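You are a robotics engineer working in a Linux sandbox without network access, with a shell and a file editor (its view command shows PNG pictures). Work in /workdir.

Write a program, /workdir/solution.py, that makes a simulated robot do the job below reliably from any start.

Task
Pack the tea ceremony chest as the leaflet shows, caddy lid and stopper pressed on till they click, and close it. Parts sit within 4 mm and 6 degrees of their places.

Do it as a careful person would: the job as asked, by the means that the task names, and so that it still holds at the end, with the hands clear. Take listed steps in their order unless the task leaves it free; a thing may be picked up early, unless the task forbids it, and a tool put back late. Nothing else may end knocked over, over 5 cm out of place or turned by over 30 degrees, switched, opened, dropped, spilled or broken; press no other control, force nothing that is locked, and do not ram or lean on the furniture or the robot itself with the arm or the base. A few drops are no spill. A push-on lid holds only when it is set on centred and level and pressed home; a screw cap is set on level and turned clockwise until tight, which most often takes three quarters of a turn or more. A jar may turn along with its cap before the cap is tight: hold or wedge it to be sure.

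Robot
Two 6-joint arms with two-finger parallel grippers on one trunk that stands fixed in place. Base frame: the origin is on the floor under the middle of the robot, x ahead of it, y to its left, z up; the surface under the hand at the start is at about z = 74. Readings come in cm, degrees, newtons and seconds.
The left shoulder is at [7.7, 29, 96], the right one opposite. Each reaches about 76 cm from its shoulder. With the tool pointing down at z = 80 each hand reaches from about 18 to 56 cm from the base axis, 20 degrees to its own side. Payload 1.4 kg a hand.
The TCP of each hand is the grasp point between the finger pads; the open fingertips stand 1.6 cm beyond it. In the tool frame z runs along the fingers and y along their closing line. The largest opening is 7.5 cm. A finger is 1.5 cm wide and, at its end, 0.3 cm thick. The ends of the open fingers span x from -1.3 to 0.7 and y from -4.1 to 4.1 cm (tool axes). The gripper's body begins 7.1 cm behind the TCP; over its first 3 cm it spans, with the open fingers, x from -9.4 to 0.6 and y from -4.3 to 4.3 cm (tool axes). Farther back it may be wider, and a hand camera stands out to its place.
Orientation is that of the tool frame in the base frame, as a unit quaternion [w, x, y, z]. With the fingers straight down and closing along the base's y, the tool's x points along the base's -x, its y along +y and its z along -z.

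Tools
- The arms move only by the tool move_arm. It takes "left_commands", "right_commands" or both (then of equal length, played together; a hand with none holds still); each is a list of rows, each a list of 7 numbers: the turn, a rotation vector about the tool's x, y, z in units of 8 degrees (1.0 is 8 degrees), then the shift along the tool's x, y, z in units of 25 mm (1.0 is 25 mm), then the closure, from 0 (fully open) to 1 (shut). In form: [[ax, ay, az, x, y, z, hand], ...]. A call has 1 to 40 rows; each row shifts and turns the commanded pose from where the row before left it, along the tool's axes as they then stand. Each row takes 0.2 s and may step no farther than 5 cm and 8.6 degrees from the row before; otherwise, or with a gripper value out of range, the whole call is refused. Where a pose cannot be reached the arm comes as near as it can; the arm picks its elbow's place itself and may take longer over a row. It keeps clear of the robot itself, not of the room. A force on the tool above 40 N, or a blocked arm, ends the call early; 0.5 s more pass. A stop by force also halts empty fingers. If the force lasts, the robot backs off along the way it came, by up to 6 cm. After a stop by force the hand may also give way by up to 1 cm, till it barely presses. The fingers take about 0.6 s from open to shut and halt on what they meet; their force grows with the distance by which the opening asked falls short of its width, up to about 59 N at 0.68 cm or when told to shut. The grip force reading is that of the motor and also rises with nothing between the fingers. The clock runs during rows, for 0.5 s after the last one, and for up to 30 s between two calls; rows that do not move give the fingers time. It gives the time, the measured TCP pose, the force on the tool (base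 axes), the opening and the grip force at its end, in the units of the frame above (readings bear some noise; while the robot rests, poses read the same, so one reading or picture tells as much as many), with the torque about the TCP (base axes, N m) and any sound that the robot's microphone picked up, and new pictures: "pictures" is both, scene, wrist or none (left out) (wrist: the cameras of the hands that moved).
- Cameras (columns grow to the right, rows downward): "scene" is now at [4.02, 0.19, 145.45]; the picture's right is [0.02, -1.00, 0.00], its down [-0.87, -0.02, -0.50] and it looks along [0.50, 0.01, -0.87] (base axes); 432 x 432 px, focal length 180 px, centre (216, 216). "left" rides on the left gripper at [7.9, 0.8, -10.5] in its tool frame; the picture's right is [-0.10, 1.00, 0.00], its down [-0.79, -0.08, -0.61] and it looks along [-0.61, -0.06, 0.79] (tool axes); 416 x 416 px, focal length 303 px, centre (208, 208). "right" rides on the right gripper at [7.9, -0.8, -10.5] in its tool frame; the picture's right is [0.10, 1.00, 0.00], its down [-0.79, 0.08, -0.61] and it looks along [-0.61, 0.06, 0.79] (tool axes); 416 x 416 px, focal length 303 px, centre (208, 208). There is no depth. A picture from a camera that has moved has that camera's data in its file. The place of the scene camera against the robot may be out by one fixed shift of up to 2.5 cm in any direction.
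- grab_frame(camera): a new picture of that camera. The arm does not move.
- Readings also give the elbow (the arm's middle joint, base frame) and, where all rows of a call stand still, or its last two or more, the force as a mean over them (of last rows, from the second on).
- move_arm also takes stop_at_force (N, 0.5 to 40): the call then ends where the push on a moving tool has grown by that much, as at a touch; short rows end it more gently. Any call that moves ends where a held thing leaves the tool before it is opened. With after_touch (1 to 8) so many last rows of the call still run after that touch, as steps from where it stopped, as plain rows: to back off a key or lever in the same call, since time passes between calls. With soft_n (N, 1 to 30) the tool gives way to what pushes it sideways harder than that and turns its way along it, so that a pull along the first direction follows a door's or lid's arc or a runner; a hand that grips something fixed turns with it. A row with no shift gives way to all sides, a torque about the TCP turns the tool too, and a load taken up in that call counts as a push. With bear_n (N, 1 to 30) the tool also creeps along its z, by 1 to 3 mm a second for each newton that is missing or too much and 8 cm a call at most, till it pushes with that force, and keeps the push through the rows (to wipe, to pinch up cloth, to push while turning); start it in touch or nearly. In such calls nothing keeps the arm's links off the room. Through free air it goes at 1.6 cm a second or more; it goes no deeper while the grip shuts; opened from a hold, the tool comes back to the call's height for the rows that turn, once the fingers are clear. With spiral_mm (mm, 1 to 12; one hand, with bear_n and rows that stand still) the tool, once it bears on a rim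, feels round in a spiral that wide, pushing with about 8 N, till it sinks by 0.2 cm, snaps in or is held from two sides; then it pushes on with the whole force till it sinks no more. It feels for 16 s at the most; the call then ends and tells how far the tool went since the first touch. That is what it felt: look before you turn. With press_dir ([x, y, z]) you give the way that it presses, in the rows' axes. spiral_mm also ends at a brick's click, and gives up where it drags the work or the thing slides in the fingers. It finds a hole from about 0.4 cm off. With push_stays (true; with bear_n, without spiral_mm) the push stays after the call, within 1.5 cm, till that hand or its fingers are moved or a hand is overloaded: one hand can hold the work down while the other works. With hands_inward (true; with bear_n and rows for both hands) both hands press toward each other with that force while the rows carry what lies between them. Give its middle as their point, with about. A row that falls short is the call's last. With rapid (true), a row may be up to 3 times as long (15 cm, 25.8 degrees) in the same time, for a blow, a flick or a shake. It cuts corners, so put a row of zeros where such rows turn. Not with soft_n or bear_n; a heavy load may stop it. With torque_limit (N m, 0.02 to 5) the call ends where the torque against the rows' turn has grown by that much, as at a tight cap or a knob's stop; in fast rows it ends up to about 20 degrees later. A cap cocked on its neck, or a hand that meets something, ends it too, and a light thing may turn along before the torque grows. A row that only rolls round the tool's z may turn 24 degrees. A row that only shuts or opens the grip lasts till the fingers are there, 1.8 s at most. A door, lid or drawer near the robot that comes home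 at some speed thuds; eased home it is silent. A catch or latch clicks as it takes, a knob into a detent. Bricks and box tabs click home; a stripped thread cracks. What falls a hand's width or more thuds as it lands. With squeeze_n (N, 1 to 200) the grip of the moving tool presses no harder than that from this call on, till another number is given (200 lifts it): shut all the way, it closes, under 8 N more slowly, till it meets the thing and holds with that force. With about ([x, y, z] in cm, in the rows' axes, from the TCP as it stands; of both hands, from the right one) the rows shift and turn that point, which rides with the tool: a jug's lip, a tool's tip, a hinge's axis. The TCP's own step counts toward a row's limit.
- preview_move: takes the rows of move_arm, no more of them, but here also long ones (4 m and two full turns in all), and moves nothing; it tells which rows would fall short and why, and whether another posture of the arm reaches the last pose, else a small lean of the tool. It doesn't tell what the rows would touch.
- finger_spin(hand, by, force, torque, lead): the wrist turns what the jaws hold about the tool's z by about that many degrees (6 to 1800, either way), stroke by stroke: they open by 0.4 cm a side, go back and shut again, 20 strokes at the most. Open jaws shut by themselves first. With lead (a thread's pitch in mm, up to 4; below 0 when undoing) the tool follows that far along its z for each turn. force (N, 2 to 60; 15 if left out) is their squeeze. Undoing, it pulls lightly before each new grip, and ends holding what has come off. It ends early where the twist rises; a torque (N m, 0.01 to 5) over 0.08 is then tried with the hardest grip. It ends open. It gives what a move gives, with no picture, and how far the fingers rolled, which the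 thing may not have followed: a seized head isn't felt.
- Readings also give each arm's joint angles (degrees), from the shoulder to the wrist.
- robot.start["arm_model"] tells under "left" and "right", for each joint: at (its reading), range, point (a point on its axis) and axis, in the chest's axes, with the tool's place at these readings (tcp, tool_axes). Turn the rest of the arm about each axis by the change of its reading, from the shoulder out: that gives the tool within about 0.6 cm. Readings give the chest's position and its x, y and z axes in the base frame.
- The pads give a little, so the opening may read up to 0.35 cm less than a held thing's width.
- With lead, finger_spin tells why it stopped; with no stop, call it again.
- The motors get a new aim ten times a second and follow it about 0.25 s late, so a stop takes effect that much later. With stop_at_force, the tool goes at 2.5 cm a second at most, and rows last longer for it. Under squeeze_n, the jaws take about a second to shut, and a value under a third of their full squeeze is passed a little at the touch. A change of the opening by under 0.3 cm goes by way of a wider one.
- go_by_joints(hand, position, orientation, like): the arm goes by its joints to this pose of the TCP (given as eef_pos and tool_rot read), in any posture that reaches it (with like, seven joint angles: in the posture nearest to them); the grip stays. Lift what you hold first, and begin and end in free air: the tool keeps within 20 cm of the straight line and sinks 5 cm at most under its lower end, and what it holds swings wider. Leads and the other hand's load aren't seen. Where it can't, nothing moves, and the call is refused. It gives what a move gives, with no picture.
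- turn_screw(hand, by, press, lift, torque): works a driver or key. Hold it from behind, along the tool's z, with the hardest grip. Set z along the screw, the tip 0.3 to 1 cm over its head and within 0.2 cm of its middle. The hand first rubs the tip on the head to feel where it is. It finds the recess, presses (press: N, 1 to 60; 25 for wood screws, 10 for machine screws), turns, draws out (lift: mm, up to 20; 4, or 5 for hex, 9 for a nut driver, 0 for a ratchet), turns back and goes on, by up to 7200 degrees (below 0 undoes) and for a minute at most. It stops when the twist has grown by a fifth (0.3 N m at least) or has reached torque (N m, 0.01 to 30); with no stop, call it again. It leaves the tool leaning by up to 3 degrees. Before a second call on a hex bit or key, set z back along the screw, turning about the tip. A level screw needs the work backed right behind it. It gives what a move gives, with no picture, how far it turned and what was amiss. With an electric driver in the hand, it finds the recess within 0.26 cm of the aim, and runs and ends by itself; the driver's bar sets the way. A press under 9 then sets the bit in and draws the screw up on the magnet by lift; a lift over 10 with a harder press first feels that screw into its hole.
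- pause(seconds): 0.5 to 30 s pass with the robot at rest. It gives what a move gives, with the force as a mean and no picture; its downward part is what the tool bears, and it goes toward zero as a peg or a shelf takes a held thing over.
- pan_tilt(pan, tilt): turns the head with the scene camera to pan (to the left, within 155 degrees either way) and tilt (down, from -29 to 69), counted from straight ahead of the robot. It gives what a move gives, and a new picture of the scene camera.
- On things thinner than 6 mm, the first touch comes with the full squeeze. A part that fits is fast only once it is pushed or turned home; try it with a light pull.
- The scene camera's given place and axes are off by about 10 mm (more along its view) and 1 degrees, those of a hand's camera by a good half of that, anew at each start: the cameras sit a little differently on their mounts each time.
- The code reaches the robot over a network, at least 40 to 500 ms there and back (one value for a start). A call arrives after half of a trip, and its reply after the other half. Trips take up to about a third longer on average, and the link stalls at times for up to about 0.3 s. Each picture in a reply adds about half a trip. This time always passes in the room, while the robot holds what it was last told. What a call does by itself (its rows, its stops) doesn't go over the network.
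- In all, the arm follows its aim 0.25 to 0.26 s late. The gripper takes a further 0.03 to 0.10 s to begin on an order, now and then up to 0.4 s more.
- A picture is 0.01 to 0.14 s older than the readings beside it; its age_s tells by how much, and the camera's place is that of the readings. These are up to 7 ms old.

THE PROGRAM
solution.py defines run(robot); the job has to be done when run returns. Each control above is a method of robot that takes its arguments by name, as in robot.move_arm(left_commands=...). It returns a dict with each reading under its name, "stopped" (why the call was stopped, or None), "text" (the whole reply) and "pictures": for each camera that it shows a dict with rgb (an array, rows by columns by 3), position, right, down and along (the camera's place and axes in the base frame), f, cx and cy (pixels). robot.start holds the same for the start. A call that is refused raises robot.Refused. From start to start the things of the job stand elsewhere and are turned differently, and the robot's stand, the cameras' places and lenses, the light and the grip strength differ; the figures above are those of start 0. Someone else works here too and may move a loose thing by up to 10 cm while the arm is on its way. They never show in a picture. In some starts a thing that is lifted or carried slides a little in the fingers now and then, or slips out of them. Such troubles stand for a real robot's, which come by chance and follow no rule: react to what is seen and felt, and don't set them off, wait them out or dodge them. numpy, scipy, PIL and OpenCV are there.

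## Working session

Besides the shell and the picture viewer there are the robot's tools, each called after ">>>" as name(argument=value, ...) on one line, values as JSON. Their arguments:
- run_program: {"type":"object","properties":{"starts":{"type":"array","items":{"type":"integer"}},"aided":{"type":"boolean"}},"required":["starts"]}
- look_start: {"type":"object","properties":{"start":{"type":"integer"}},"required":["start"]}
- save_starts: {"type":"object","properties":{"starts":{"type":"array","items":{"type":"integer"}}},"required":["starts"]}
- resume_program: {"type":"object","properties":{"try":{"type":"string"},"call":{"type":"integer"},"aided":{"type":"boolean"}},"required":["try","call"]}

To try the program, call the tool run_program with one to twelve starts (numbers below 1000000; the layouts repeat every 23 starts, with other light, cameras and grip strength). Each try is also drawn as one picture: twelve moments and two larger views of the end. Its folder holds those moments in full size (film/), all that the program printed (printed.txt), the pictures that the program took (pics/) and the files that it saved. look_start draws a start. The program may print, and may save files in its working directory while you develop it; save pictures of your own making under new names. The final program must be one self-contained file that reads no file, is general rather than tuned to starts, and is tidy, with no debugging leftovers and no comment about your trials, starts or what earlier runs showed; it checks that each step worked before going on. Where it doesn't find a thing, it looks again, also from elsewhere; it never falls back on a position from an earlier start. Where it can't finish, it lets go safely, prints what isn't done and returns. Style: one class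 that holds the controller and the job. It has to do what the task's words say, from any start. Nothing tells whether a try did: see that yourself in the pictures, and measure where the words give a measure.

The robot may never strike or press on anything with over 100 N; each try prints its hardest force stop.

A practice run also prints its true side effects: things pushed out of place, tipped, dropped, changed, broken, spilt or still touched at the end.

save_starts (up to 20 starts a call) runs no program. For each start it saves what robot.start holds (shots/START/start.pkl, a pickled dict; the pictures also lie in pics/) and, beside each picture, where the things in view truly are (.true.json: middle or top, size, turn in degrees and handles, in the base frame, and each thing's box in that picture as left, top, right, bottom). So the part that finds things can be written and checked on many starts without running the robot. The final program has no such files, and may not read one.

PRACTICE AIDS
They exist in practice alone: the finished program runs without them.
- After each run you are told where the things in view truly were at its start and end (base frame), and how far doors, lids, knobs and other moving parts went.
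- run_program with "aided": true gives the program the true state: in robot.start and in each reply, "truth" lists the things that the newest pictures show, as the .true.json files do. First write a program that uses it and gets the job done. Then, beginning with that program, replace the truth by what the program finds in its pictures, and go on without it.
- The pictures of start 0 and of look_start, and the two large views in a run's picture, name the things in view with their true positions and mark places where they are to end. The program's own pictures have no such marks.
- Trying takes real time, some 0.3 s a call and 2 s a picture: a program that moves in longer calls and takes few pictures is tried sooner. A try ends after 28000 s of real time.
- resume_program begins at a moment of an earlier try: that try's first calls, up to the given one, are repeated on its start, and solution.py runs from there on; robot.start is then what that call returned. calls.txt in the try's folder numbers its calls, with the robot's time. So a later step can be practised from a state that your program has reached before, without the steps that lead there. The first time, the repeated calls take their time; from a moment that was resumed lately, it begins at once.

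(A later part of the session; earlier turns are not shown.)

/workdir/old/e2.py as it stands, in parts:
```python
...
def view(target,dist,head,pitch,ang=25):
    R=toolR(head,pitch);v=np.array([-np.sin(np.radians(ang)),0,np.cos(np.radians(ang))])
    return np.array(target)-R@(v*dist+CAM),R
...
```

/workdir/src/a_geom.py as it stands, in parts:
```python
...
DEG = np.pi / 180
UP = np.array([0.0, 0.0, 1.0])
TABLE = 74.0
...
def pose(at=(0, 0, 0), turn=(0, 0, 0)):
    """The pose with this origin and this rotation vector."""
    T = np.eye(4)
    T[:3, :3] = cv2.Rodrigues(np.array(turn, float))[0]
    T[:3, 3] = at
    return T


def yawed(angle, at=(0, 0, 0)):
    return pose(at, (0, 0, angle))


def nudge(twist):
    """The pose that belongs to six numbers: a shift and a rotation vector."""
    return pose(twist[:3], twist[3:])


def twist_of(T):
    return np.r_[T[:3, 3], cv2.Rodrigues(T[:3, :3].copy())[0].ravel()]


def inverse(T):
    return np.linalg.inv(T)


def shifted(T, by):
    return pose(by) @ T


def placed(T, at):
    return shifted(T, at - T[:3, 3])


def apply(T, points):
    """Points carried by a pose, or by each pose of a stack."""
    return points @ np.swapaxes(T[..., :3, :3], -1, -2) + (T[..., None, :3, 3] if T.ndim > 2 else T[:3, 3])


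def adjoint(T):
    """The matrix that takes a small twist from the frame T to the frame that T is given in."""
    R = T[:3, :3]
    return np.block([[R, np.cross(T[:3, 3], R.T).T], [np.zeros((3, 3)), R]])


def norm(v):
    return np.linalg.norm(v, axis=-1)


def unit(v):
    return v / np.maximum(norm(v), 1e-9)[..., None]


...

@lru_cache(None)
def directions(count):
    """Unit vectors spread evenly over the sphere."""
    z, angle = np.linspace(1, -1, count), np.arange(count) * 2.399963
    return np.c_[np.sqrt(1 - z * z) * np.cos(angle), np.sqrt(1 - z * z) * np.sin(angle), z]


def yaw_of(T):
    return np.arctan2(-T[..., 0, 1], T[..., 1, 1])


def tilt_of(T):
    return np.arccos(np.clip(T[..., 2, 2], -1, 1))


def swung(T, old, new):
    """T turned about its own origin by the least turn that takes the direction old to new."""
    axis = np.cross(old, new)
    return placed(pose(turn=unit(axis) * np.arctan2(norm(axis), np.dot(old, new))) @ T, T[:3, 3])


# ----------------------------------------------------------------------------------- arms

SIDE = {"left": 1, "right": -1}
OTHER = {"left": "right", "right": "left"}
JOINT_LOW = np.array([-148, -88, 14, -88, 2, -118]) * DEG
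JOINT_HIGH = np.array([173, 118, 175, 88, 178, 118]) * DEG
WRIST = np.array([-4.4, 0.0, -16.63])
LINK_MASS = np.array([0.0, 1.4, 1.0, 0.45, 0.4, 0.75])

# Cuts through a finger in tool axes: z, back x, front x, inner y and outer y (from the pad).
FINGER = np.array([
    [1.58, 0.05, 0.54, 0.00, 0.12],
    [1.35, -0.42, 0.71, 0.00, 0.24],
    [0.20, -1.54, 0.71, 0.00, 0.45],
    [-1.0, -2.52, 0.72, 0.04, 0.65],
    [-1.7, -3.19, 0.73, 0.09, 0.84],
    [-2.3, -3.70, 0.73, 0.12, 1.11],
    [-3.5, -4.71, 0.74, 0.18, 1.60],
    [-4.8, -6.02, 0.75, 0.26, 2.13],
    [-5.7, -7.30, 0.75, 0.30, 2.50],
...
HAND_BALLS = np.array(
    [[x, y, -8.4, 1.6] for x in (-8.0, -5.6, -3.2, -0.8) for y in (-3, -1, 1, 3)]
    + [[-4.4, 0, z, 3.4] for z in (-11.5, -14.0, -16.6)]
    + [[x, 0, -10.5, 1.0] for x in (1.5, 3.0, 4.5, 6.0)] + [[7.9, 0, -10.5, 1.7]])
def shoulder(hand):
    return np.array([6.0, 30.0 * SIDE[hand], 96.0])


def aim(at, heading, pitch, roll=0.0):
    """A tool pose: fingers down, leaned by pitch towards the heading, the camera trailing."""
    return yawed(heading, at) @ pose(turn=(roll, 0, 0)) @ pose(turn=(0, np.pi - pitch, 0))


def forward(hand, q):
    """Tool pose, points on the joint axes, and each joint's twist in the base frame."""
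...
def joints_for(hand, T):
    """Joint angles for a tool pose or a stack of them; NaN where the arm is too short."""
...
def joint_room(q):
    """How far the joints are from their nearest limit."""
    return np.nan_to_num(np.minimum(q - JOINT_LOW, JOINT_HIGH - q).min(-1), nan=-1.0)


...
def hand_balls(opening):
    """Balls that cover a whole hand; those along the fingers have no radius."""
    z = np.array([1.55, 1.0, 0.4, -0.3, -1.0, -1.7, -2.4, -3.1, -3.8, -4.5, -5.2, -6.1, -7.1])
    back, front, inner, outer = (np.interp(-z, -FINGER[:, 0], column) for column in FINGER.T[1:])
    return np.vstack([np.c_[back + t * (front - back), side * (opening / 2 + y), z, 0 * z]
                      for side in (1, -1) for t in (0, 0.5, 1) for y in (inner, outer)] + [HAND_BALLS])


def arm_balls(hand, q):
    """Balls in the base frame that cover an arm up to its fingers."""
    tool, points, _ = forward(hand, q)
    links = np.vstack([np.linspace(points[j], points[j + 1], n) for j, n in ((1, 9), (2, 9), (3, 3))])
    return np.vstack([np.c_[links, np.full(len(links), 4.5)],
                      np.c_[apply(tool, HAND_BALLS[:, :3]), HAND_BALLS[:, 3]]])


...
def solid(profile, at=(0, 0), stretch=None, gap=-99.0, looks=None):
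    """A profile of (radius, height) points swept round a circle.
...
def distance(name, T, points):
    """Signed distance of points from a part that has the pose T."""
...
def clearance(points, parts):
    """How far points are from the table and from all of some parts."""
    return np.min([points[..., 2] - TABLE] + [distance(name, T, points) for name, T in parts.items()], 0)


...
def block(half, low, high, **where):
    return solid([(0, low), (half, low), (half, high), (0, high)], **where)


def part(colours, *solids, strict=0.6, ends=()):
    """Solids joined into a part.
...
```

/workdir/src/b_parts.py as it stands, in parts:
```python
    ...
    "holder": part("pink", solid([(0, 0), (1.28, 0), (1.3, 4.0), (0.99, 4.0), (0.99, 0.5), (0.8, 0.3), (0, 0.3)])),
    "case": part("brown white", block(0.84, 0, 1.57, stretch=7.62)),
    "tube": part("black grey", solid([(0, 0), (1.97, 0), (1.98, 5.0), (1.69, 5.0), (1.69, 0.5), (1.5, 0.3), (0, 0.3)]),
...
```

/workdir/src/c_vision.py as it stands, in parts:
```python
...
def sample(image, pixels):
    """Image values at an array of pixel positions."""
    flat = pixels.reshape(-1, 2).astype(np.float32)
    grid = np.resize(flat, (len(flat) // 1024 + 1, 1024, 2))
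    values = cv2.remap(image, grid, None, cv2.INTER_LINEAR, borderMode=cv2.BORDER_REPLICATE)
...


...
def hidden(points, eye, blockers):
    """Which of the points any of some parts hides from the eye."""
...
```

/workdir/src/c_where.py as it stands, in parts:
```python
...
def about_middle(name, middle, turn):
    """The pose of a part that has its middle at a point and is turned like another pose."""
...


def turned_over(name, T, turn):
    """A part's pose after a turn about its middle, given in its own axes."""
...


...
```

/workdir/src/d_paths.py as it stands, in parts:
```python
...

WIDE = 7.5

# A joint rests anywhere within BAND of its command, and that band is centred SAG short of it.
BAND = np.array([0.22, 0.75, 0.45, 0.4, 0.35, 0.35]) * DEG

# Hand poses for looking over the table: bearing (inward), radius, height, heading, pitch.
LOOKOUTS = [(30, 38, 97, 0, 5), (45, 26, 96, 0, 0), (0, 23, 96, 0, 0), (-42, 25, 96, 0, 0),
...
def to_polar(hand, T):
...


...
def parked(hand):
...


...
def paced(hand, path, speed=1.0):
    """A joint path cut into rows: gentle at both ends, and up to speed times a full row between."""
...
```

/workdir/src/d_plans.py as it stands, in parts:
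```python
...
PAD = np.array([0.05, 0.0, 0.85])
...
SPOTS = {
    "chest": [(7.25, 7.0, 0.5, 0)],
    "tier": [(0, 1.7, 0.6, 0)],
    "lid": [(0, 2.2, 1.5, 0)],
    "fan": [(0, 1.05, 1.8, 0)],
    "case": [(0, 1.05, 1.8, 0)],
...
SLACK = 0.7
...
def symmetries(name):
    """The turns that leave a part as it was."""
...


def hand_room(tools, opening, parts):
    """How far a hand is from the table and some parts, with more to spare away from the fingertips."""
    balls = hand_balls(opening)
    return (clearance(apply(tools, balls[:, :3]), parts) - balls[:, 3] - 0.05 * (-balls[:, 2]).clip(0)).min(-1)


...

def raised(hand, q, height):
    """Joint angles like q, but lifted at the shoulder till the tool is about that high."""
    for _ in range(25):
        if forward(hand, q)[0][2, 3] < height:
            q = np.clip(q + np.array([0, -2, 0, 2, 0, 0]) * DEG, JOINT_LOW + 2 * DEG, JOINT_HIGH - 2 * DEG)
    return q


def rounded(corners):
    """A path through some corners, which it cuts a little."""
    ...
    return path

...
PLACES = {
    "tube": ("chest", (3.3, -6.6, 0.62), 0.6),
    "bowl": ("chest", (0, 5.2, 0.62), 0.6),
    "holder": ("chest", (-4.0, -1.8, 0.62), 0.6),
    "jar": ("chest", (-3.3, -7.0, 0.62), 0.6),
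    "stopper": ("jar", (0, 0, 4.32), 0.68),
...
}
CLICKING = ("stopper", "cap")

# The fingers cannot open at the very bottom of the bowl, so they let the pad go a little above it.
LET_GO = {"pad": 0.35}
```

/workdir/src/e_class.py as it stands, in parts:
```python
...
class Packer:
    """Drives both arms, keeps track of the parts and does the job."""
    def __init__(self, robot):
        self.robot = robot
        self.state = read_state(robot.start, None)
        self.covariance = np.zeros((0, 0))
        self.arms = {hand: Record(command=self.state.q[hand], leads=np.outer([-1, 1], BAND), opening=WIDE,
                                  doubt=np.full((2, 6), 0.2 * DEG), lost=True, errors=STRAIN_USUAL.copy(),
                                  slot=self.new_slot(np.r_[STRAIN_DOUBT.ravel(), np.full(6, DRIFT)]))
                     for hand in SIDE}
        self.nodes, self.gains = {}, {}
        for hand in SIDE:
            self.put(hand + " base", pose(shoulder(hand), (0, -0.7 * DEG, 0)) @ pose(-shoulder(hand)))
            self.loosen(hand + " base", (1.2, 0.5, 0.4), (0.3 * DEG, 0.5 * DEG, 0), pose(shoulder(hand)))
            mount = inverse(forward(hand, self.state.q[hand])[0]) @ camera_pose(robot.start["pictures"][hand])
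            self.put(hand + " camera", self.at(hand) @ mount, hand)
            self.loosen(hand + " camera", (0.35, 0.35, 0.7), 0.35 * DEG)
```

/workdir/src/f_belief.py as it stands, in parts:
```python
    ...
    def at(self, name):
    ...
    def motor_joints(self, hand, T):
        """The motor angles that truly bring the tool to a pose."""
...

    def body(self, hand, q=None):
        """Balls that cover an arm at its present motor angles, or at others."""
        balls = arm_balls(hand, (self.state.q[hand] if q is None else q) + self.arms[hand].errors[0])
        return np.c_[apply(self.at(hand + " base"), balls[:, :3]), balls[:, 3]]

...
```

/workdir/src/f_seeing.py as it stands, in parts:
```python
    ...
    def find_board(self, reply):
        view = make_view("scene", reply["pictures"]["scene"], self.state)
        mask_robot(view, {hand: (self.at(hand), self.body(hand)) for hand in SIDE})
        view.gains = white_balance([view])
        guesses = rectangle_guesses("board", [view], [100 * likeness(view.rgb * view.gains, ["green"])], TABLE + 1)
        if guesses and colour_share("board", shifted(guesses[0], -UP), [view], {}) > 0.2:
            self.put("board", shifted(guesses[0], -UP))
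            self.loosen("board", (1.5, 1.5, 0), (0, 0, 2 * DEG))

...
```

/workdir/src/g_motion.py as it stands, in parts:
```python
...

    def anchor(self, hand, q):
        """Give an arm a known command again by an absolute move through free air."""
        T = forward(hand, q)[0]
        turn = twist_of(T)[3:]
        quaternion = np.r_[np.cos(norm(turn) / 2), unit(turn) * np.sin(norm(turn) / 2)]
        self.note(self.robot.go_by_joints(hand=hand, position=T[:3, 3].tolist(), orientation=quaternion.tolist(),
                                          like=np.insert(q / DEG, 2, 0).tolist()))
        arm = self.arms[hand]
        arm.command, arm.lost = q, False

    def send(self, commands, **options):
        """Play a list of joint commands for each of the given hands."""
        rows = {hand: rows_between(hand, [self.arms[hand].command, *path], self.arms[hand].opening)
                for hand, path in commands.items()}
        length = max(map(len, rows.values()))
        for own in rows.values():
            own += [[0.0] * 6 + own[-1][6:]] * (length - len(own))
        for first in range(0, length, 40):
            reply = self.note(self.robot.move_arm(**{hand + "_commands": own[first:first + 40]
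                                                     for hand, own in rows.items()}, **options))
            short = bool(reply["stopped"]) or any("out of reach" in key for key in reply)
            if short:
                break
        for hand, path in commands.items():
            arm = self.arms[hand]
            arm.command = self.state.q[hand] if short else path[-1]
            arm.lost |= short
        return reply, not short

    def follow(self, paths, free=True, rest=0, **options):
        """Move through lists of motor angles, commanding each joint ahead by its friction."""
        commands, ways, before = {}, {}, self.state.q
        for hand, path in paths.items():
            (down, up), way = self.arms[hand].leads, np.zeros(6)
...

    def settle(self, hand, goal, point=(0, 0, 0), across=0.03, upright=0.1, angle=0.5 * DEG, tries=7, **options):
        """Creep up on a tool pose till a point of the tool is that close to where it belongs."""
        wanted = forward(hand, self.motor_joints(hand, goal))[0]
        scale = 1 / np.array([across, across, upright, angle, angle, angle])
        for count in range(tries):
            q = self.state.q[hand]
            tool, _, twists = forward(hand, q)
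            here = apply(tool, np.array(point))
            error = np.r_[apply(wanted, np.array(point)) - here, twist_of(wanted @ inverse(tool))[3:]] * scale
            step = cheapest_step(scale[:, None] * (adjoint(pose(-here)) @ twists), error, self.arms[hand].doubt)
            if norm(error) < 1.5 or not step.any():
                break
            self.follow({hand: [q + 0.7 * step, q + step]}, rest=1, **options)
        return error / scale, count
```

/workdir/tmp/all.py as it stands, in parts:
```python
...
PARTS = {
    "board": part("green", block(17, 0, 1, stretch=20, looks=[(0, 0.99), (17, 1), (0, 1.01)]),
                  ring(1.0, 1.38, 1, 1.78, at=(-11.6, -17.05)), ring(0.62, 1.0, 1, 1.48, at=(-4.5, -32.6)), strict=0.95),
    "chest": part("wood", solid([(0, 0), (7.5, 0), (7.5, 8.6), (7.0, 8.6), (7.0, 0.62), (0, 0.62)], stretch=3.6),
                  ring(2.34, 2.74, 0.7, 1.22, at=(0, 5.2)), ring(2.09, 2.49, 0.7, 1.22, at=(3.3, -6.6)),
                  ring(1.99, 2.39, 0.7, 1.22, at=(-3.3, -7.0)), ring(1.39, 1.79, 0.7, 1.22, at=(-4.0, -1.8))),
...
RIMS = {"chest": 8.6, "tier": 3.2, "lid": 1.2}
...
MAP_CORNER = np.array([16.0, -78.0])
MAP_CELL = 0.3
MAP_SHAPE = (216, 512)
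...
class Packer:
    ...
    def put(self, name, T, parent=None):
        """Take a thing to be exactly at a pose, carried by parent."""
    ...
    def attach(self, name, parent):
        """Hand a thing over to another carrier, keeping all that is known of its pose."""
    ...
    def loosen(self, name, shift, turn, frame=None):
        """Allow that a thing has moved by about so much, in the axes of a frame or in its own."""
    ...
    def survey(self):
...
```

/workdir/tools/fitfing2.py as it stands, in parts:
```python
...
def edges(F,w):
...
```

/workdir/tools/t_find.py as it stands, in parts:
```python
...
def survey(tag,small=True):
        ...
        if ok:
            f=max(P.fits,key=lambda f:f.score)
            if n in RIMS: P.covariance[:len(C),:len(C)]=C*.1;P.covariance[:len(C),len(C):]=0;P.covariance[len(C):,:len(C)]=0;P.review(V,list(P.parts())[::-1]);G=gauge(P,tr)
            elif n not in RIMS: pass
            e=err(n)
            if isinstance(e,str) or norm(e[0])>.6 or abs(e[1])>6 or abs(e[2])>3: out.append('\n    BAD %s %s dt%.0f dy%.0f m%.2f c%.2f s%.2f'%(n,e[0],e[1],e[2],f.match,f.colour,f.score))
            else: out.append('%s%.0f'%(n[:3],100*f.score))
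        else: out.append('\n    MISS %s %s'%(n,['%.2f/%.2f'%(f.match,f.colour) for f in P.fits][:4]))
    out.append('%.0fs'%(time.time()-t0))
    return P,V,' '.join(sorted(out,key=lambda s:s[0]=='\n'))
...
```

```bash
cd /workdir && sed -i 's/\[view\], {}) > 0.2:/[view], {})[0] > 0.2:/' src/f_seeing.py && cd tools && (timeout 3000 python t_find.py > ../tmp/find.txt 2>&1 &) ; sleep 4; cd /workdir && python - <<'E'
def sub(f,a,b):
    s=open(f).read();assert a in s,(f,a);open(f,'w').write(s.replace(a,b))
f='src/d_plans.py'
s=open(f).read();a=s.index('def hand_room');b=s.index('def raised')
s=s[:a]+'''@lru_cache(None)
def grips(name):
    """All ways to hold a part: tool poses in the part's frame, with their widths and prices."""
    shape, ways = PARTS[name], []
    for out, height, width, price in SPOTS[name]:
        balls, spot = hand_balls(width + SLACK), (0, out, height) if shape.round else (-out, 0, height)
        for roll in (0, 90, -90) if name in MARKS else (0,):
            for heading in (0, 180) if name == "bowl" else (0,) if shape.round else (-90, 90):
                for pitch in range(-60, 150 if shape.round else 50, 5):
                    tool = (turned_over(name, np.eye(4), (0, roll * DEG, 0))
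                            @ aim(spot, heading * DEG, pitch * DEG) @ pose(-PAD))
                    if (distance(name, np.eye(4), apply(tool, balls[:, :3])) > balls[:, 3] + 0.05).all():
                        ways.append((tool, width, price + min(abs(pitch - 12) / 60, 1)))
    tools, widths, prices = map(np.array, zip(*ways))
    return Record(tools=tools, widths=widths, prices=prices)


def gaps(tools, balls, parts):
    """How far balls that ride on the tool are from the table, from some parts and from the robot's stand."""
    points = apply(tools, balls[:, :3])
    return np.minimum(clearance(points, parts), np.maximum(points[..., 0] - 21, points[..., 2] - 85)) - balls[:, 3]


def rise_for(name, T, parts):
    """How far a part must go straight up from a pose to be clear of all that is close round it."""
    points = apply(T, PARTS[name].points)
    tops = [apply(where, PARTS[other].points)[:, 2].max() for other, where in parts.items()
            if distance(other, where, points).min() < 2.5]
    return max([4.5] + [top + 1.5 - points[:, 2].min() for top in tops])


def free_map(parts, reserved):
    """For each cell of the map, its distance from all parts, from some kept areas and from the board's edge."""
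    free = np.ones(MAP_SHAPE, np.uint8)
    areas = [apply(T, body.edges[:, :3]) for name, T in parts.items() for body in PARTS[name].solids[name == "board":]]
    for area in areas + reserved:
        cv2.fillConvexPoly(free, cv2.convexHull(map_pixels(area).round().astype(np.int32)), 0)
    return MAP_CELL * cv2.distanceTransform(free, cv2.DIST_L2, 5)


def map_pixels(points):
    return ((points[..., :2] - MAP_CORNER) / MAP_CELL)[..., ::-1]


def free_spots(name, turn, parts, reserved, count):
    """Points, well apart, on bare level ground where a part that is turned like this has room."""
    board, shape = parts["board"], PARTS[name]
    spots = apply(board, np.mgrid[-15:14:2, -55:56:1, 0:1].reshape(3, -1).T)
    outline = np.vstack([size * (shape.points[::2] - shape.middle) for size in (0.3, 0.65, 1)]) @ turn[:3, :3].T
    points = spots[:, None] + outline
    off_board = (abs(apply(inverse(board), points)[..., :2]) - PARTS["board"].high[:2]).max(-1)
    room = np.minimum(sample(free_map(parts, reserved), map_pixels(points)).min(1),
                      1 + np.maximum(off_board.min(1), -off_board.max(1)))
    spots[:, 2] = ground(board, spots)
    worth, chosen = np.minimum(room, 5) - 0.03 * norm(abs(spots[:, :2]) - (38, 28)), []
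    for spot in spots[[k for k in np.argsort(-worth) if room[k] > 1.5]]:
        if len(chosen) < count and all(norm(spot - other) > 8 for other in chosen):
            chosen.append(spot)
    return chosen


def stages(name, T, parts, reserved):
    """Ways to set a part down for a new grip, the plain ones first: where it is let go and where it comes to rest."""
    shape, yaws = PARTS[name], [yawed(yaw_of(parts["board"]) + 45 * DEG * k) for k in range(8)]
    turns = [(turn, turn) for turn in yaws[:1 if shape.round else 4 if name in RIMS else 8]]
    if tilt_of(T) > 60 * DEG:
        turns += [(turn @ T, turn @ T) for turn in yaws] if shape.round else [
            (turn @ pose(turn=(0, (rest + lean) * DEG, 0)), turn @ pose(turn=(0, rest * DEG, 0)))
            for turn in yaws[::2] for rest, lean in ((0, 32), (0, -32), (90, 32))]

    def standing(turn, spot):
        middle = about_middle(name, spot, turn)
        return shifted(middle, UP * (spot[2] - apply(middle, shape.points)[:, 2].min() + 0.05))

    return [(standing(let_go, spot), standing(rest, spot)) for let_go, rest in turns
            for spot in free_spots(name, rest, parts, reserved, 12 if shape.round and rest[2, 2] > 0.9 else 4)]


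def misfit(name, T, goal):
    """How far a part's middle is from where another pose has it, and by what angle it is off."""
    middle = PARTS[name].middle
    if PARTS[name].round:
        angle = tilt_of(inverse(goal) @ T)
        angle = min(angle, np.pi - angle) if name in REVERSIBLE else angle
    else:
        angle = min(norm(twist_of(inverse(goal @ turn) @ T)[3:]) for turn in symmetries(name))
    return norm(apply(T, middle) - apply(goal, middle)), angle


'''+s[b:]
open(f,'w').write(s)
f='src/g_motion.py'
sub(f,'''    def anchor(self, hand, q):
        """Give an arm a known command again by an absolute move through free air."""
        T = forward(hand, q)[0]''','''    def anchor(self, hand):
        """Give an arm in free air a known command again, by an absolute move to where it is."""
        q = self.state.q[hand]
        T = forward(hand, q)[0]''')
sub(f,"wanted = forward(hand, self.motor_joints(hand, goal))[0]","wanted = forward(hand, self.reach(hand, goal))[0]")
s=open(f).read().rstrip('\n')+'''

    def reach(self, hand, T):
        q = self.motor_joints(hand, T)
        if joint_room(q) < 0.5 * DEG:
            raise RuntimeError("the %s hand cannot reach %s" % (hand, T[:3, 3].round()))
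        return q

    def line(self, hand, *goals, speed=0.35, free=True, **options):
        """Move the tool along straight lines through some poses."""
        path = [self.state.q[hand]]
        for start, goal in zip((self.at(hand), *goals), goals):
            step = twist_of(inverse(start) @ goal)
            path += [self.reach(hand, start @ nudge(step * share)) for share in np.linspace(0, 1, 7)[1:]]
        return self.follow({hand: paced(hand, path, speed)}, free, rest=1, **options)

    def held(self, hand):
        return next((name for name in PARTS if name in self.nodes and self.nodes[name].parent == hand), None)

    def route(self, hand, goal):
        """The lowest arched joint path to a goal that keeps the hand and its load clear of the parts."""
        name, start, base = self.held(hand), self.state.q[hand], self.at(hand + " base")
        balls, parts, best = hand_balls(self.state.opening[hand]), self.parts(name), (-1.0, None)
        if name:
            balls = np.vstack([balls, np.pad(apply(self.nodes[name].local, PARTS[name].points), ((0, 0), (0, 1)))])
        for height in TABLE + np.arange(6, 37, 3):
            path = rounded([start, raised(hand, start, height), raised(hand, goal, height), goal])
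            tools = np.array([base @ forward(hand, q + self.arms[hand].errors[0])[0] for q in path])
            away = norm(tools[:, None, :2, 3] - tools[[0, -1], :2, 3])
            room = np.minimum(gaps(tools, balls, parts), apply(tools, balls[:, :3])[..., 2] - TABLE - 7).min(1)
            spare = (room - np.minimum(2.5, (room[[0, -1]] + 0.25 * away - 0.3).min(1))).min()
            best = max(best, (spare, path), key=lambda pair: pair[0])
            if spare >= 0:
                break
        if best[1] is None:
            raise RuntimeError("the %s hand has no free way" % hand)
        return best[1]

    def arm_gap(self, hand, path):
        """How near an arm comes to the other one along a joint path."""
        other = self.body(OTHER[hand], fingers=True)
        balls = np.vstack([self.body(hand, q, fingers=True) for q in path])
        return (norm(balls[:, None, :3] - other[:, :3]) - balls[:, 3:] - other[:, 3]).min()

    def travel(self, hand, T):
        """Take a hand over the parts to a pose; the other arm makes way if it has to."""
        if self.arms[hand].lost:
            self.anchor(hand)
        path = self.route(hand, self.reach(hand, T))
        if self.arm_gap(hand, path[::-2]) < ARM_GAP and not self.held(OTHER[hand]):
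            self.park(OTHER[hand])
        self.follow({hand: paced(hand, path, 0.6 if self.held(hand) else 0.9)}, rest=1)

    def park(self, hand):
        """Swing an idle arm out to its own side."""
        if self.arms[hand].lost:
            self.anchor(hand)
        q, goal = self.state.q[hand], joints_for(hand, parked(hand))
        up = raised(hand, q, TABLE + 17)
        out = np.r_[min(q[0], max(goal[0], q[0] - 25 * DEG)), up[1:]]
        self.follow({hand: paced(hand, rounded([q, up, out, goal]))})

    def set_opening(self, hand, opening):
        self.arms[hand].opening = min(opening, WIDE)
        return self.send({hand: [self.arms[hand].command]}, squeeze_n=SQUEEZE)[0]

    def relax(self, hand):
        """Take the strain off an arm that bears on something."""
        self.send({hand: [self.state.q[hand]]})

'''
open(f,'w').write(s)
sub('src/d_paths.py',"WIDE = 7.5\n","WIDE = 7.5\nSQUEEZE = 30.0\nARM_GAP = 1.5\n")
sub('src/d_paths.py',"# A joint rests anywhere within BAND of its command, and that band is centred SAG short of it.","# A joint rests anywhere within BAND of its command.")
sub('src/f_belief.py','''    def body(self, hand, q=None):''','''    def body(self, hand, q=None, fingers=False):''')
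sub('src/f_belief.py','''+ self.arms[hand].errors[0])
        return np.c_''','''+ self.arms[hand].errors[0],
                          hand_balls(self.state.opening[hand])[::-1][::1] if fingers else HAND_BALLS)
        return np.c_'''.replace('[::-1][::1]',''))
sub('src/a_geom.py','''def arm_balls(hand, q):
    """Balls in the base frame that cover an arm up to its fingers."""''','''def arm_balls(hand, q, balls):
    """Balls in the base frame that cover an arm's links, and some more that ride on its tool."""''')
sub('src/a_geom.py','''4.5)],
                      np.c_[apply(tool, HAND_BALLS[:, :3]), HAND_BALLS[:, 3]]])''','''4.5)], np.c_[apply(tool, balls[:, :3]), balls[:, 3]]])''')
E
cat > src/h_plan.py <<'E'
    # -------------------------------------------------------------------------- planning

    def prices(self, hand, tools, opening, rise, parts):
        """How awkward each of a stack of tool poses is: infinite if it, or the way up from it, cannot be had."""
        to_base = inverse(self.at(hand + " base"))
        q = np.array([joints_for(hand, to_base @ shifted(tools, height * UP)) for height in (0, rise)])
        room = joint_room(q - self.arms[hand].errors[0]).min(0)
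        able = (room > 4 * DEG) & (tools[..., 2, 2] < -0.3)
        result = np.full(room.shape, np.inf)
        if able.any():
            tools, balls = tools[able], hand_balls(min(opening, WIDE))
            near = {name: T for name, T in parts.items() if distance(name, T, tools[:, :3, 3]).min() < 16}
            spare = gaps(tools, balls, near) - 0.05 * (-balls[:, 2]).clip(0)
            spare = np.array([spare[:, balls[:, 2] > 0.5].min(1), spare[:, balls[:, 2] < 0.5].min(1)])
            result[able] = (np.where(spare.min(0) > 0.05, 2.5 * ((1 - spare).clip(0) ** 2).sum(0), np.inf)
                            + 1.5 * (1 - room[able] / (25 * DEG)).clip(0) ** 2 + 2 * abs(tools[:, 2, 1])
                            + 0.15 * abs(q[0][able] - self.state.q[hand]).max(-1) + 0.2 * abs(q[0][able][:, 5]))
        return result

    def options(self, name, T):
        """The price of holding a part at a pose: by hand, by grip, and by the part's symmetries."""
        ways, parts = grips(name), self.parts(name)
        tools, rise = T @ symmetries(name) @ ways.tools[:, None], rise_for(name, T, parts)
        result = np.empty((2, *tools.shape[:2]))
        for k, hand in enumerate(SIDE):
            for width in set(ways.widths):
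                result[k, ways.widths == width] = self.prices(hand, tools[ways.widths == width], width + SLACK, rise, parts)
        return result + ways.prices[:, None] / 2

    def plan(self, name, goals):
        """The first move on the cheapest way to bring a part to one of some poses, or None.

        Gives the hand, the tool's pose in the part's frame, the width there, and where to set the part down.
        """
        here, targets, stops = self.options(name, self.at(name)), list(goals), None
        onward = [self.options(name, goal).min(-1) for goal in goals]
        for _ in range(2):
            if (here.min(-1) + onward).min() < 9 or name == "chest":
                break
            stops = stops or [(let_go, *[self.options(name, T).min(-1) for T in (let_go, rest)[:1 + (name in MARKS)]])
                              for let_go, rest in stages(name, self.at(name), self.parts(name), self.reserved)]
            least = np.min(onward, 0)
            onward += [stop[1] + (stop[-1] + least).min() + 1 for stop in stops]
            targets += [stop[0] for stop in stops]
        total = here.min(-1) + onward
        target, side, way = np.unravel_index(total.argmin(), total.shape)
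        if np.isfinite(total.min()):
            return Record(hand=list(SIDE)[side], tool=symmetries(name)[here[side, way].argmin()] @ grips(name).tools[way],
                          width=grips(name).widths[way], target=targets[target], last=target < len(goals))

    def watch(self, hand, points, name, distances=(19, 23, 28), views=()):
        """Bring a hand's camera to where it best sees some points of a part, from another side than some views."""
        middle, parts = points.mean(0), self.parts(name)
        bearing, mount = to_polar(hand, pose(middle))[0], self.nodes[hand + " camera"].local
        tools = np.array([aim(middle, bearing + heading * DEG, pitch * DEG) @ pose(-apply(mount, far * np.array([0, -0.17, 1])))
                          for heading in range(-100, 101, 20) for pitch in range(-30, 31, 10) for far in distances])
        prices = 0.3 * self.prices(hand, tools, WIDE, 0, {})
        prices[(gaps(tools, hand_balls(WIDE), self.parts()).min(1) < 2.5) | (tools[:, 2, 3] < TABLE + 11)] = np.inf
        other = self.body(OTHER[hand], fingers=True)
        for k in np.flatnonzero(np.isfinite(prices)):
            eye = apply(tools[k], mount[:3, 3])
            sight, reach = unit(points - eye), norm(points - eye)
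            depth = (sight @ (other[:, :3] - eye).T).clip(0, reach[:, None])
            blocked = (norm(eye + depth[..., None] * sight[:, None] - other[:, :3]) < other[:, 3].clip(0.6)).any(1)
            alike = max([unit(middle - eye) @ unit(middle - view.pose[:3, 3]) for view in views] + [0.5])
            prices[k] += 3 * (blocked | hidden(points, eye, parts)).mean() + 0.04 * reach.mean() + 1.5 * alike
        for k in np.argsort(prices)[:np.isfinite(prices).sum()]:
            q = self.motor_joints(hand, tools[k])
            if self.arm_gap(hand, [q]) > ARM_GAP + 2 and (
                    not self.held(OTHER[hand]) or self.arm_gap(hand, self.route(hand, q)[::2]) > ARM_GAP):
                self.arms[hand].opening = WIDE
                self.travel(hand, tools[k])
                return True
        return False

E
cat ../workdir/tmp/find.txt
```

```text
(no output)
```

```bash
cd /workdir && cat > src/i_handle.py <<'E'
    # -------------------------------------------------------------------------- handling

    def widest(self, name, tool, width):
        """The widest useful opening with which the fingers have room round a part."""
        for opening in np.minimum(width + np.array([2.4, 1.7, 1.2, SLACK]), WIDE):
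            points = apply(tool, hand_balls(opening)[:-len(HAND_BALLS), :3])
            if all(distance(other, T, points).min() > 0.3 for other, T in self.parts(name, "board").items()):
                break
        return opening

    def lift(self, hand, height):
        """Go straight up, by so much or as far as the arm can."""
        ends = [shifted(self.at(hand), rise * UP) for rise in np.arange(0.5, height + 0.3, 0.5)]
        able = np.cumprod([joint_room(self.motor_joints(hand, T)) > DEG for T in ends]).sum()
        if able:
            self.line(hand, ends[able - 1], free=False)

    def pick(self, name, plan):
        """Take hold of a part as planned.  False if it turns out to lie elsewhere."""
        hand, planned = plan.hand, self.at(name)
        tool, rise = planned @ plan.tool, rise_for(name, planned, self.parts(name))
        self.arms[hand].opening = self.widest(name, tool, plan.width)
        self.travel(hand, shifted(tool, rise * UP))
        for height in (1.6, 0):
            self.shake(name, 0.05)
            if self.confirm(name, self.look(hand)) is False:
                raise RuntimeError("the %s is not where it was" % name)
            off, angle = misfit(name, self.at(name), planned)
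            if off > 0.7 or angle > 10 * DEG:
                self.lift(hand, tool[2, 3] + rise - self.at(hand)[2, 3])
                return False
            self.line(hand, shifted(self.at(name) @ plan.tool, height * unit(UP - tool[2, 1] * tool[:3, 1])))
        self.settle(hand, self.at(name) @ plan.tool, PAD, across=0.08, upright=0.04, angle=DEG, tries=4)
        self.set_opening(hand, 0)
        width = self.state.opening[hand]
        if not max(plan.width - 0.7, 0.05) < width < plan.width + 0.5:
            self.set_opening(hand, max(width, plan.width) + SLACK)
            raise RuntimeError("the fingers missed the %s" % name)
        error = twist_of(inverse(self.at(hand)) @ self.at(name) @ plan.tool)
        self.put(name, self.at(hand) @ nudge(error * [1, 0, 1, 0, 1, 0]) @ inverse(plan.tool), hand)
        self.shake(name, 0.15)
        if name == "bowl":
            self.loosen(name, 0.05, 7 * DEG, self.at(hand) @ pose(PAD))
        self.arms[hand].width = width
        return True

    def let_go(self, hand, carrier):
        """Open the fingers round the part that they hold and draw them off it."""
        name = self.held(hand)
        self.relax(hand)
        self.attach(name, carrier)
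        self.set_opening(hand, self.widest(name, self.at(hand), self.state.opening[hand] + 0.2))
        self.lift(hand, max(4.5, rise_for(name, self.at(name), self.parts(name)) - 1))
        self.shake(name, 0.2)

    def set_down(self, hand, base, spot):
        """Bring a held part to a spot in the frame of another.  False if the present grip doesn't allow it."""
        name = self.held(hand)
        hands, entry = ([hand], 0) if base == "board" else ([OTHER[hand], hand], PLACES[name][2])

        def tools():
            return self.at(base) @ spot @ symmetries(name) @ inverse(self.nodes[name].local)

        def look_again():
            views = self.look(*hands)
            for other in dict.fromkeys(["chest", base, name] if base != "board" else [name]):
                if self.confirm(other, views) is False and other == "chest":
                    raise RuntimeError("the chest is not where it was")

        for _ in range(3):
            goal, parts = self.at(base) @ spot, self.parts(name)
            rise = rise_for(name, goal, parts)
            prices = self.prices(hand, tools(), self.arms[hand].width + SLACK, rise, parts, -0.15)
            turn = prices.argmin()
            planned = tools()[turn]
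            if np.isinf(prices[turn]):
                return False
            self.travel(hand, shifted(planned, rise * UP))
            if base != "board":
                self.witness(hand, shifted(planned, entry * UP))
            self.shake(name, 0.1)
            look_again()
            if norm(apply(tools()[turn], PAD) - apply(planned, PAD)) < 0.7:
                break
        self.line(hand, *(shifted(tools()[turn], height * UP) for height in (rise - 0.7, entry + 0.7)))
        look_again()
        for _ in range(3 * (base != "board")):
            self.settle(hand, shifted(tools()[turn], (entry + 0.25) * UP), self.nodes[name].local[:3, 3], tries=8)
            look_again()
            if norm((inverse(self.at(base) @ spot @ symmetries(name)[turn]) @ self.at(name))[:2, 3]) < 0.06:
                break
        self.seat(hand, name, tools()[turn], entry)
        self.let_go(hand, "board" if base == "board" else "chest")
        return True

    def witness(self, hand, tool):
        """Bring the other hand's camera to watch the part in this hand arrive at a pose."""
        name = self.held(hand)
        points = apply(tool @ self.nodes[name].local, PARTS[name].points[::6])
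        self.watch(OTHER[hand], points, name, eyes=[apply(tool, self.nodes[hand + " camera"].local[:3, 3])],
                   other_q=self.reach(hand, tool))

    def seat(self, hand, name, tool, entry):
        """Lower a held part till it rests; if it lands on the rim of its seat, work it round till it drops in."""
        self.line(hand, shifted(tool, -0.15 * UP), speed=0.2, free=False)
        self.mark("lowered", hand, tool)
        if entry and self.at(hand)[2, 3] > tool[2, 3] + 0.25:
            self.line(hand, shifted(tool, -0.5 * UP), speed=0.2, free=False)
            self.mark("deeper", hand, tool)
        if entry and self.at(hand)[2, 3] > tool[2, 3] + 0.25 and name not in CLICKING:
            angles = np.arange(30) * 0.8
            radii = np.interp(angles, (0, 19, angles[-1]), (0.1, 0.7, 0))
            self.follow({hand: [self.reach(hand, shifted(tool, (r * np.cos(a), r * np.sin(a), 0))) for r, a in zip(radii, angles)]}, False)
            self.mark("spiral", hand, tool)
        if entry and name in CLICKING:
            self.press(hand, tool)

    def press(self, hand, tool):
        """Press straight down, harder and harder, till something clicks."""
        q = self.state.q[hand]
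        T, _, twists = forward(hand, q)
        per_newton = -0.01 * (adjoint(pose(-apply(T, PAD))) @ twists)[2] / STIFFNESS
        for force in (3, 6, 10, 14, 18, 23, 28):
            reply, done = self.send({hand: list(np.linspace(self.arms[hand].command, q + force * per_newton, 4)[1:])})
            self.mark("press %d" % force, hand, tool)
            if "click" in reply["text"] or not done:
                break
        return "click" in reply["text"]

    def mark(self, what, hand, tool):
        pass

    def move(self, name, base, spots):
        """Take a part one move nearer to one of some spots in the frame of another.  True once it is there."""
        plan = self.plan(name, [self.at(base) @ spot for spot in spots])
        if plan is None:
            return self.rake(name)
        if not self.pick(name, plan):
            return False
        self.lift(plan.hand, rise_for(name, self.at(name), self.parts(name)))
        self.confirm(name, self.look(plan.hand))
        base = base if plan.last else "board"
        if self.set_down(plan.hand, base, spots[plan.number] if plan.last else inverse(self.at(base)) @ plan.target):
            return plan.last
        self.set_aside(plan.hand)
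        return False

    def set_aside(self, hand):
        """Set a held part down on any free spot."""
        name = self.held(hand)
        for T, _ in stages(name, self.at(name), self.parts(name), self.reserved):
            if self.set_down(hand, "board", inverse(self.at("board")) @ T):
                return
        raise RuntimeError("there is no room to set the %s down" % name)

    def rake(self, name):
        """Draw a part that is too far off to grip nearer, with the shut fingers laid over it."""
        points, parts = apply(self.at(name), PARTS[name].points), self.parts(name)
        middle = points.mean(0)
        hand = min(SIDE, key=lambda hand: norm(middle - shoulder(hand)))
        bearing, radius = to_polar(hand, pose(middle))[:2]
        out = yawed(bearing)[:3, 0]
        edge = np.r_[middle[:2], points[:, 2].max() - 0.55] + out * ((points - middle) @ out).max()
        beyond = np.repeat([1.2, 0.6, 0, -0.8, -1.6], 12)
        turns = [pose(turn=np.cross(out, UP) * lean * DEG) @ aim((0, 0, 0), bearing + heading * DEG, pitch * DEG)
                 for lean in (45, 50, 55) for heading in (-90, 90) for pitch in (5, 15)] * 5
        tools = np.array([placed(turn, edge + far * out) @ pose((0, 0, -1.55)) for turn, far in zip(turns, beyond)])
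        prices = self.prices(hand, tools, 0, 4, parts) - 3 * beyond
        if radius < 58 or np.isinf(prices.min()):
            raise RuntimeError("no grip brings the %s to its place" % name)
        tool = tools[prices.argmin()]
        way = 0.5 * np.cumprod([clearance(points - far * out + 0.5 * UP, parts).min() > 0.3
                                for far in np.arange(1, 9, 0.5)]).sum()
        self.arms[hand].opening = 0
        self.travel(hand, shifted(tool, 4 * UP))
        self.confirm(name, self.look(hand))
        tool = shifted(tool, np.clip(apply(self.at(name), PARTS[name].points).mean(0) - middle, -1, 1) - 0.3 * UP)
        self.line(hand, tool, shifted(tool, -way * out), speed=0.2, free=False)
        self.lift(hand, 6)
        self.search(name)
        return False

E
cat > src/y_job.py <<'E'
    # ------------------------------------------------------------------------------- job

    def persist(self, name, step, tries=9):
        """Repeat a step on a part till it reports success, putting things right after each mishap."""
        missing = [] if name in self.nodes else [name]
        for _ in range(tries):
            try:
                while missing:
                    self.search(missing.pop())
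                if step(name):
                    return
            except (RuntimeError, self.robot.Refused) as trouble:
                print("Trying again:", trouble)
                self.free_hands()
                missing = list(dict.fromkeys([name] + ["chest"] * ("chest" in str(trouble))))
        raise RuntimeError("the %s could not be brought to its place" % name)

    def free_hands(self):
        """Leave both hands empty and clear of the parts."""
        for hand in SIDE:
            if self.held(hand) == "chest":
                self.let_go(hand, "board")
            self.lift(hand, TABLE + 13 + 5 * bool(self.held(hand)) - self.at(hand)[2, 3])
        for hand in SIDE:
            if self.held(hand):
                self.set_aside(hand)

    def clear_away(self, name):
        """Move a part out of the chest's way."""
        if sample(free_map({}, self.reserved), map_pixels(apply(self.at(name), PARTS[name].points))).min() > 0.7:
            return True
        spots = [inverse(self.at("board")) @ T for T, _ in stages(name, np.eye(4), self.parts(name), self.reserved)]
        return self.move(name, "board", spots)

    def draw_near(self, name):
        """Slide the open chest by its front wall to where both hands can reach down into it."""
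        start, board = self.at(name), self.at("board")
        loose = {other: T for other, T in self.parts(name).items() if self.nodes[other].parent != name}
        room, outline = free_map(loose, []), PARTS[name].points
        goals = [yawed(yaw_of(board), (x, y, TABLE + 1)) for x in np.arange(WORK_SPOT[0], 47) for y in range(-16, 17)]
        goals = [T for T in goals
                 if sample(room, map_pixels(np.linspace(apply(start, outline), apply(T, outline), 8)[2:])).min() > 1.2]
        goal = min(goals + [start], key=lambda T: norm(T[:2, 3] - WORK_SPOT))
        if norm(start[:2, 3] - WORK_SPOT) < norm(goal[:2, 3] - WORK_SPOT) + 3:
            return True
        plan = self.plan(name, [goal])
        if plan is None:
            raise RuntimeError("the chest's wall cannot be gripped")
        if self.pick(name, plan):
            tool = goal @ inverse(self.nodes[name].local)
            self.line(plan.hand, placed(tool, np.r_[tool[:2, 3], self.at(plan.hand)[2, 3]]), speed=0.25, free=False)
            self.let_go(plan.hand, "board")
            if not self.confirm(name, self.look(plan.hand)):
                raise RuntimeError("the chest is not where it was left")
        return False

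    def pack(self, name):
        """Bring a part to its place in the chest and see that it sits there."""
        base, at, _ = PLACES[name]
        if not self.move(name, base, [pose(at + LET_GO.get(name, 0) * UP)]):
            return False
        self.nodes[name].local[2, 3] -= LET_GO.get(name, 0)
        return self.sits(name)

    def sits(self, name):
        """Look whether a part is at its place."""
        base, at, _ = PLACES[name]
        views = self.look(*SIDE)
        self.shake("chest", 0.05)
        self.confirm("chest", views)
        if not self.confirm(name, views):
            raise RuntimeError("the %s is not where it was set down" % name)
        off, angle = misfit(name, self.at(name), self.at(base) @ pose(at))
        return off < 0.3 and angle < 4.5 * DEG

    def push_back(self, name):
        """Push the closed chest back to where it stood, low on its front wall."""
        return True

    def work(self):
        self.survey()
        self.persist("chest", lambda name: True)
        self.home = inverse(self.at("board")) @ self.at("chest")
        outline = apply(self.at("chest"), PARTS["chest"].points)
        self.reserved = [np.vstack([outline, outline + (WORK_SPOT[0] - self.at("chest")[0, 3], 0, 0)])]
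        for name in list(PLACES)[::-1]:
            if name in self.nodes or name in RIMS:
                self.persist(name, self.clear_away)
        self.persist("chest", self.draw_near)
        for name in PLACES:
            self.persist(name, self.pack)
            self.done.append(name)
        self.persist("chest", self.push_back)


def run(robot):
    Packer(robot).work()
E
python - <<'E'
def sub(f,a,b):
    s=open(f).read();assert a in s,(f,a);open(f,'w').write(s.replace(a,b))
f='/workdir/src/h_plan.py'
sub(f,"def prices(self, hand, tools, opening, rise, parts):","def prices(self, hand, tools, opening, rise, parts, margin=0.05):")
sub(f,"spare.min(0) > 0.05","spare.min(0) > margin")
sub(f,"target=targets[target], last","number=target, target=targets[target], last")
sub(f,"distances=(19, 23, 28), views=()):","distances=(19, 23, 28), eyes=(), other_q=None):")
sub(f,'''from another side than some views."""''','''from another side than some eyes.

        The other arm may be on its way to the joint angles other_q.
        """''')
sub(f,"other = self.body(OTHER[hand], fingers=True)\n","other = self.body(OTHER[hand], other_q, fingers=True)\n")
sub(f,"unit(middle - view.pose[:3, 3]) for view in views]","unit(middle - earlier) for earlier in eyes]")
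sub(f,"if self.arm_gap(hand, [q]) > ARM_GAP + 2 and (","if min(self.arm_gap(hand, [q]), self.arm_gap(hand, [q], other_q)) > ARM_GAP + 1.5 and (")
f='/workdir/src/g_motion.py'
sub(f,"def arm_gap(self, hand, path):","def arm_gap(self, hand, path, other_q=None):")
sub(f,"other = self.body(OTHER[hand], fingers=True)\n","other = self.body(OTHER[hand], other_q, fingers=True)\n")
sub(f,'''            arm.lost |= short
''','''            arm.lost |= short
        for hand, arm in self.arms.items():
            name = self.held(hand)
            if name and self.state.opening[hand] < max(arm.width - 0.6, 0.3 * arm.width):
                self.attach(name, "board")
                raise RuntimeError("the %s slipped out of the fingers" % name)
''')
sub(f,"for count in range(tries):","for _ in range(tries):")
sub(f,"        return error / scale, count\n","")
sub(f,"tries=7, **options):","tries=7):");sub(f,"q + step]}, rest=1, **options)","q + step]}, rest=1)")
f='/workdir/src/f_seeing.py'
sub(f,"name, (30, 36), views):","name, (30, 36),\n                              [view.pose[:3, 3] for view in views]):")
sub(f,"        if match < 0.36:\n            return False\n","        if match < 0.36:\n            return None if counts.sum() < 25 else False\n")
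sub(f,"False if they don't show it.","False: not there; None: out of sight.")
sub('/workdir/src/e_class.py',"self.nodes, self.gains = {}, {}","self.nodes, self.gains, self.reserved, self.done, self.home = {}, {}, [], [], None")
sub('/workdir/src/d_paths.py',"# Hand poses for","# N m for each radian that a joint is held off its command.\nSTIFFNESS = np.array([80.0, 80, 80, 10, 10, 10])\n\n# Hand poses for")
sub('/workdir/src/d_plans.py','CLICKING = ("stopper", "cap")\n','CLICKING = ("stopper", "cap")\n\n# Where both hands reach best into the chest.\nWORK_SPOT = np.array([39.0, -2.0])\n')
E
cat tmp/find.txt
```

```text
100 che91 tie91 lid86 bow78 pad89 jar82 cad77 cap69 fan85 (81/6) hol82 (90/56) tub76 whi62 sto77 lin79 35s 
    BAD case [ 0.07 -0.16 -0.12] dt9 dy0 m0.55 s0.60
101 che82 tie94 lid89 bow67 pad86 jar81 cad74 cap70 fan79 (82/32) hol80 (16/8) tub69 whi68 sto78 lin78 31s 
    BAD case [ 36.9  -13.25  -0.44] dt8 dy-168 m0.63 s0.63
```

```bash
cd /workdir && pkill -f t_find.py; python - <<'E'
def sub(f,a,b):
    s=open(f).read();assert a in s,(f,a);open(f,'w').write(s.replace(a,b))
sub('/workdir/src/b_parts.py','part("brown white", block(0.84, 0, 1.57, stretch=7.62)),','part("brown", solid([(0, 0), (0.7, 0), (0.89, 0.2), (0.89, 1.4), (0.7, 1.59), (0, 1.59)], stretch=7.6)),')
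sub('/workdir/tools/t_find.py',"    out.append('%.0fs'","    if small: pickle.dump((P.parts(),{h:(P.at(h+' base'),P.arms[h].errors) for h in SIDE}),open(f'/workdir/tmp/w{tag}.pkl','wb'))\n    out.append('%.0fs'")
E
cd tools; timeout 570 python t_find.py
```

```text
100 che91 tie91 lid86 bow78 pad89 jar82 cad77 cap69 fan85 (81/6) hol82 cas61 (92/56) tub76 whi62 sto77 lin79 33s
101 che82 tie94 lid89 bow67 pad86 jar81 cad74 cap70 fan79 (82/32) hol80 (90/56) tub69 whi68 sto78 lin78 30s 
    BAD case [ 0.1   0.06 -0.17] dt11 dy-0 m0.67 s0.64
102 che91 tie91 lid83 bow71 pad80 jar83 cad63 cap66 fan86 (68/18) hol80 cas59 (90/53) whi60 sto75 lin78 50s 
    BAD tube [-14.66  48.52  -1.25] dt101 dy0 m0.57 s0.55
107 che55 tie90 lid88 bow68 pad90 jar74 cad80 cap70 fan84 (87/6) hol75 (92/40) tub60 whi46 sto80 lin72 53s 
    BAD case [ 0.23  0.07 -0.21] dt14 dy-0 m0.67 s0.64
116 che81 tie81 lid85 bow64 pad85 jar76 cad78 cap72 fan75 (85/4) hol63 cas64 (91/51) tub59 sto76 lin79 47s 
    BAD whisk [16.76 43.07 -1.17] dt86 dy0 m0.70 s0.54
117 che81 tie91 lid91 bow73 pad85 jar80 cad75 cap63 (18/17) hol78 cas61 (92/56) tub70 whi62 sto82 lin80 43s 
    BAD fan [-0.09 -1.12 -0.07] dt-80 dy0 m0.47 s0.49
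118 che80 tie79 lid87 bow74 pad87 jar81 cad74 cap69 fan81 (82/9) hol76 cas64 (92/58) tub66 whi68 sto76 lin75 36s
119 che76 tie86 lid86 bow48 pad77 jar79 cad61 cap61 fan79 (87/8) hol75 cas58 (87/56) tub48 sto74 lin66 83s 
    BAD whisk [ 3.68 19.93 -2.31] dt82 dy0 m0.79 s0.56
120 che90 tie84 lid85 bow70 pad80 jar79 cad52 cap63 fan76 (81/13) hol57 cas62 (90/57) tub58 sto63 lin72 57s 
    BAD whisk [30.16 62.31 -2.11] dt87 dy0 m0.66 s0.49
121 che72 tie87 lid82 bow56 pad83 jar85 cad75 cap73 fan74 (80/17) hol55 cas55 (83/55) tub62 whi63 sto77 lin68 45s
127 che78 tie91 lid81 bow70 pad83 jar77 cad73 cap75 fan88 (87/19) hol73 cas56 (92/58) tub68 sto67 lin77 42s 
    BAD whisk [25.99 67.38  0.85] dt-10 dy0 m0.66 s0.51
129 che75 tie90 lid86 bow68 pad83 jar83 cad77 cap71 fan80 (86/19) hol69 cas58 (92/54) tub79 whi55 sto65 lin76 43s
132 che81 tie82 lid83 bow68 pad82 jar76 cad62 cap70 fan77 (91/3) hol76 cas54 (81/56) tub48 whi62 sto75 lin60 52s
135 che80 tie71 lid67 bow67 pad85 jar75 cad84 cap73 fan74 (88/15) hol58 cas63 (90/61) tub61 whi59 sto73 38s 
    BAD linen [25.77 60.95  2.08] dt-61 dy0 m0.62 s0.52
137 che89 tie94 lid83 bow76 pad87 jar72 cad71 cap64 fan85 (82/17) hol71 cas63 (91/57) tub69 whi59 sto75 lin76 32s
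```

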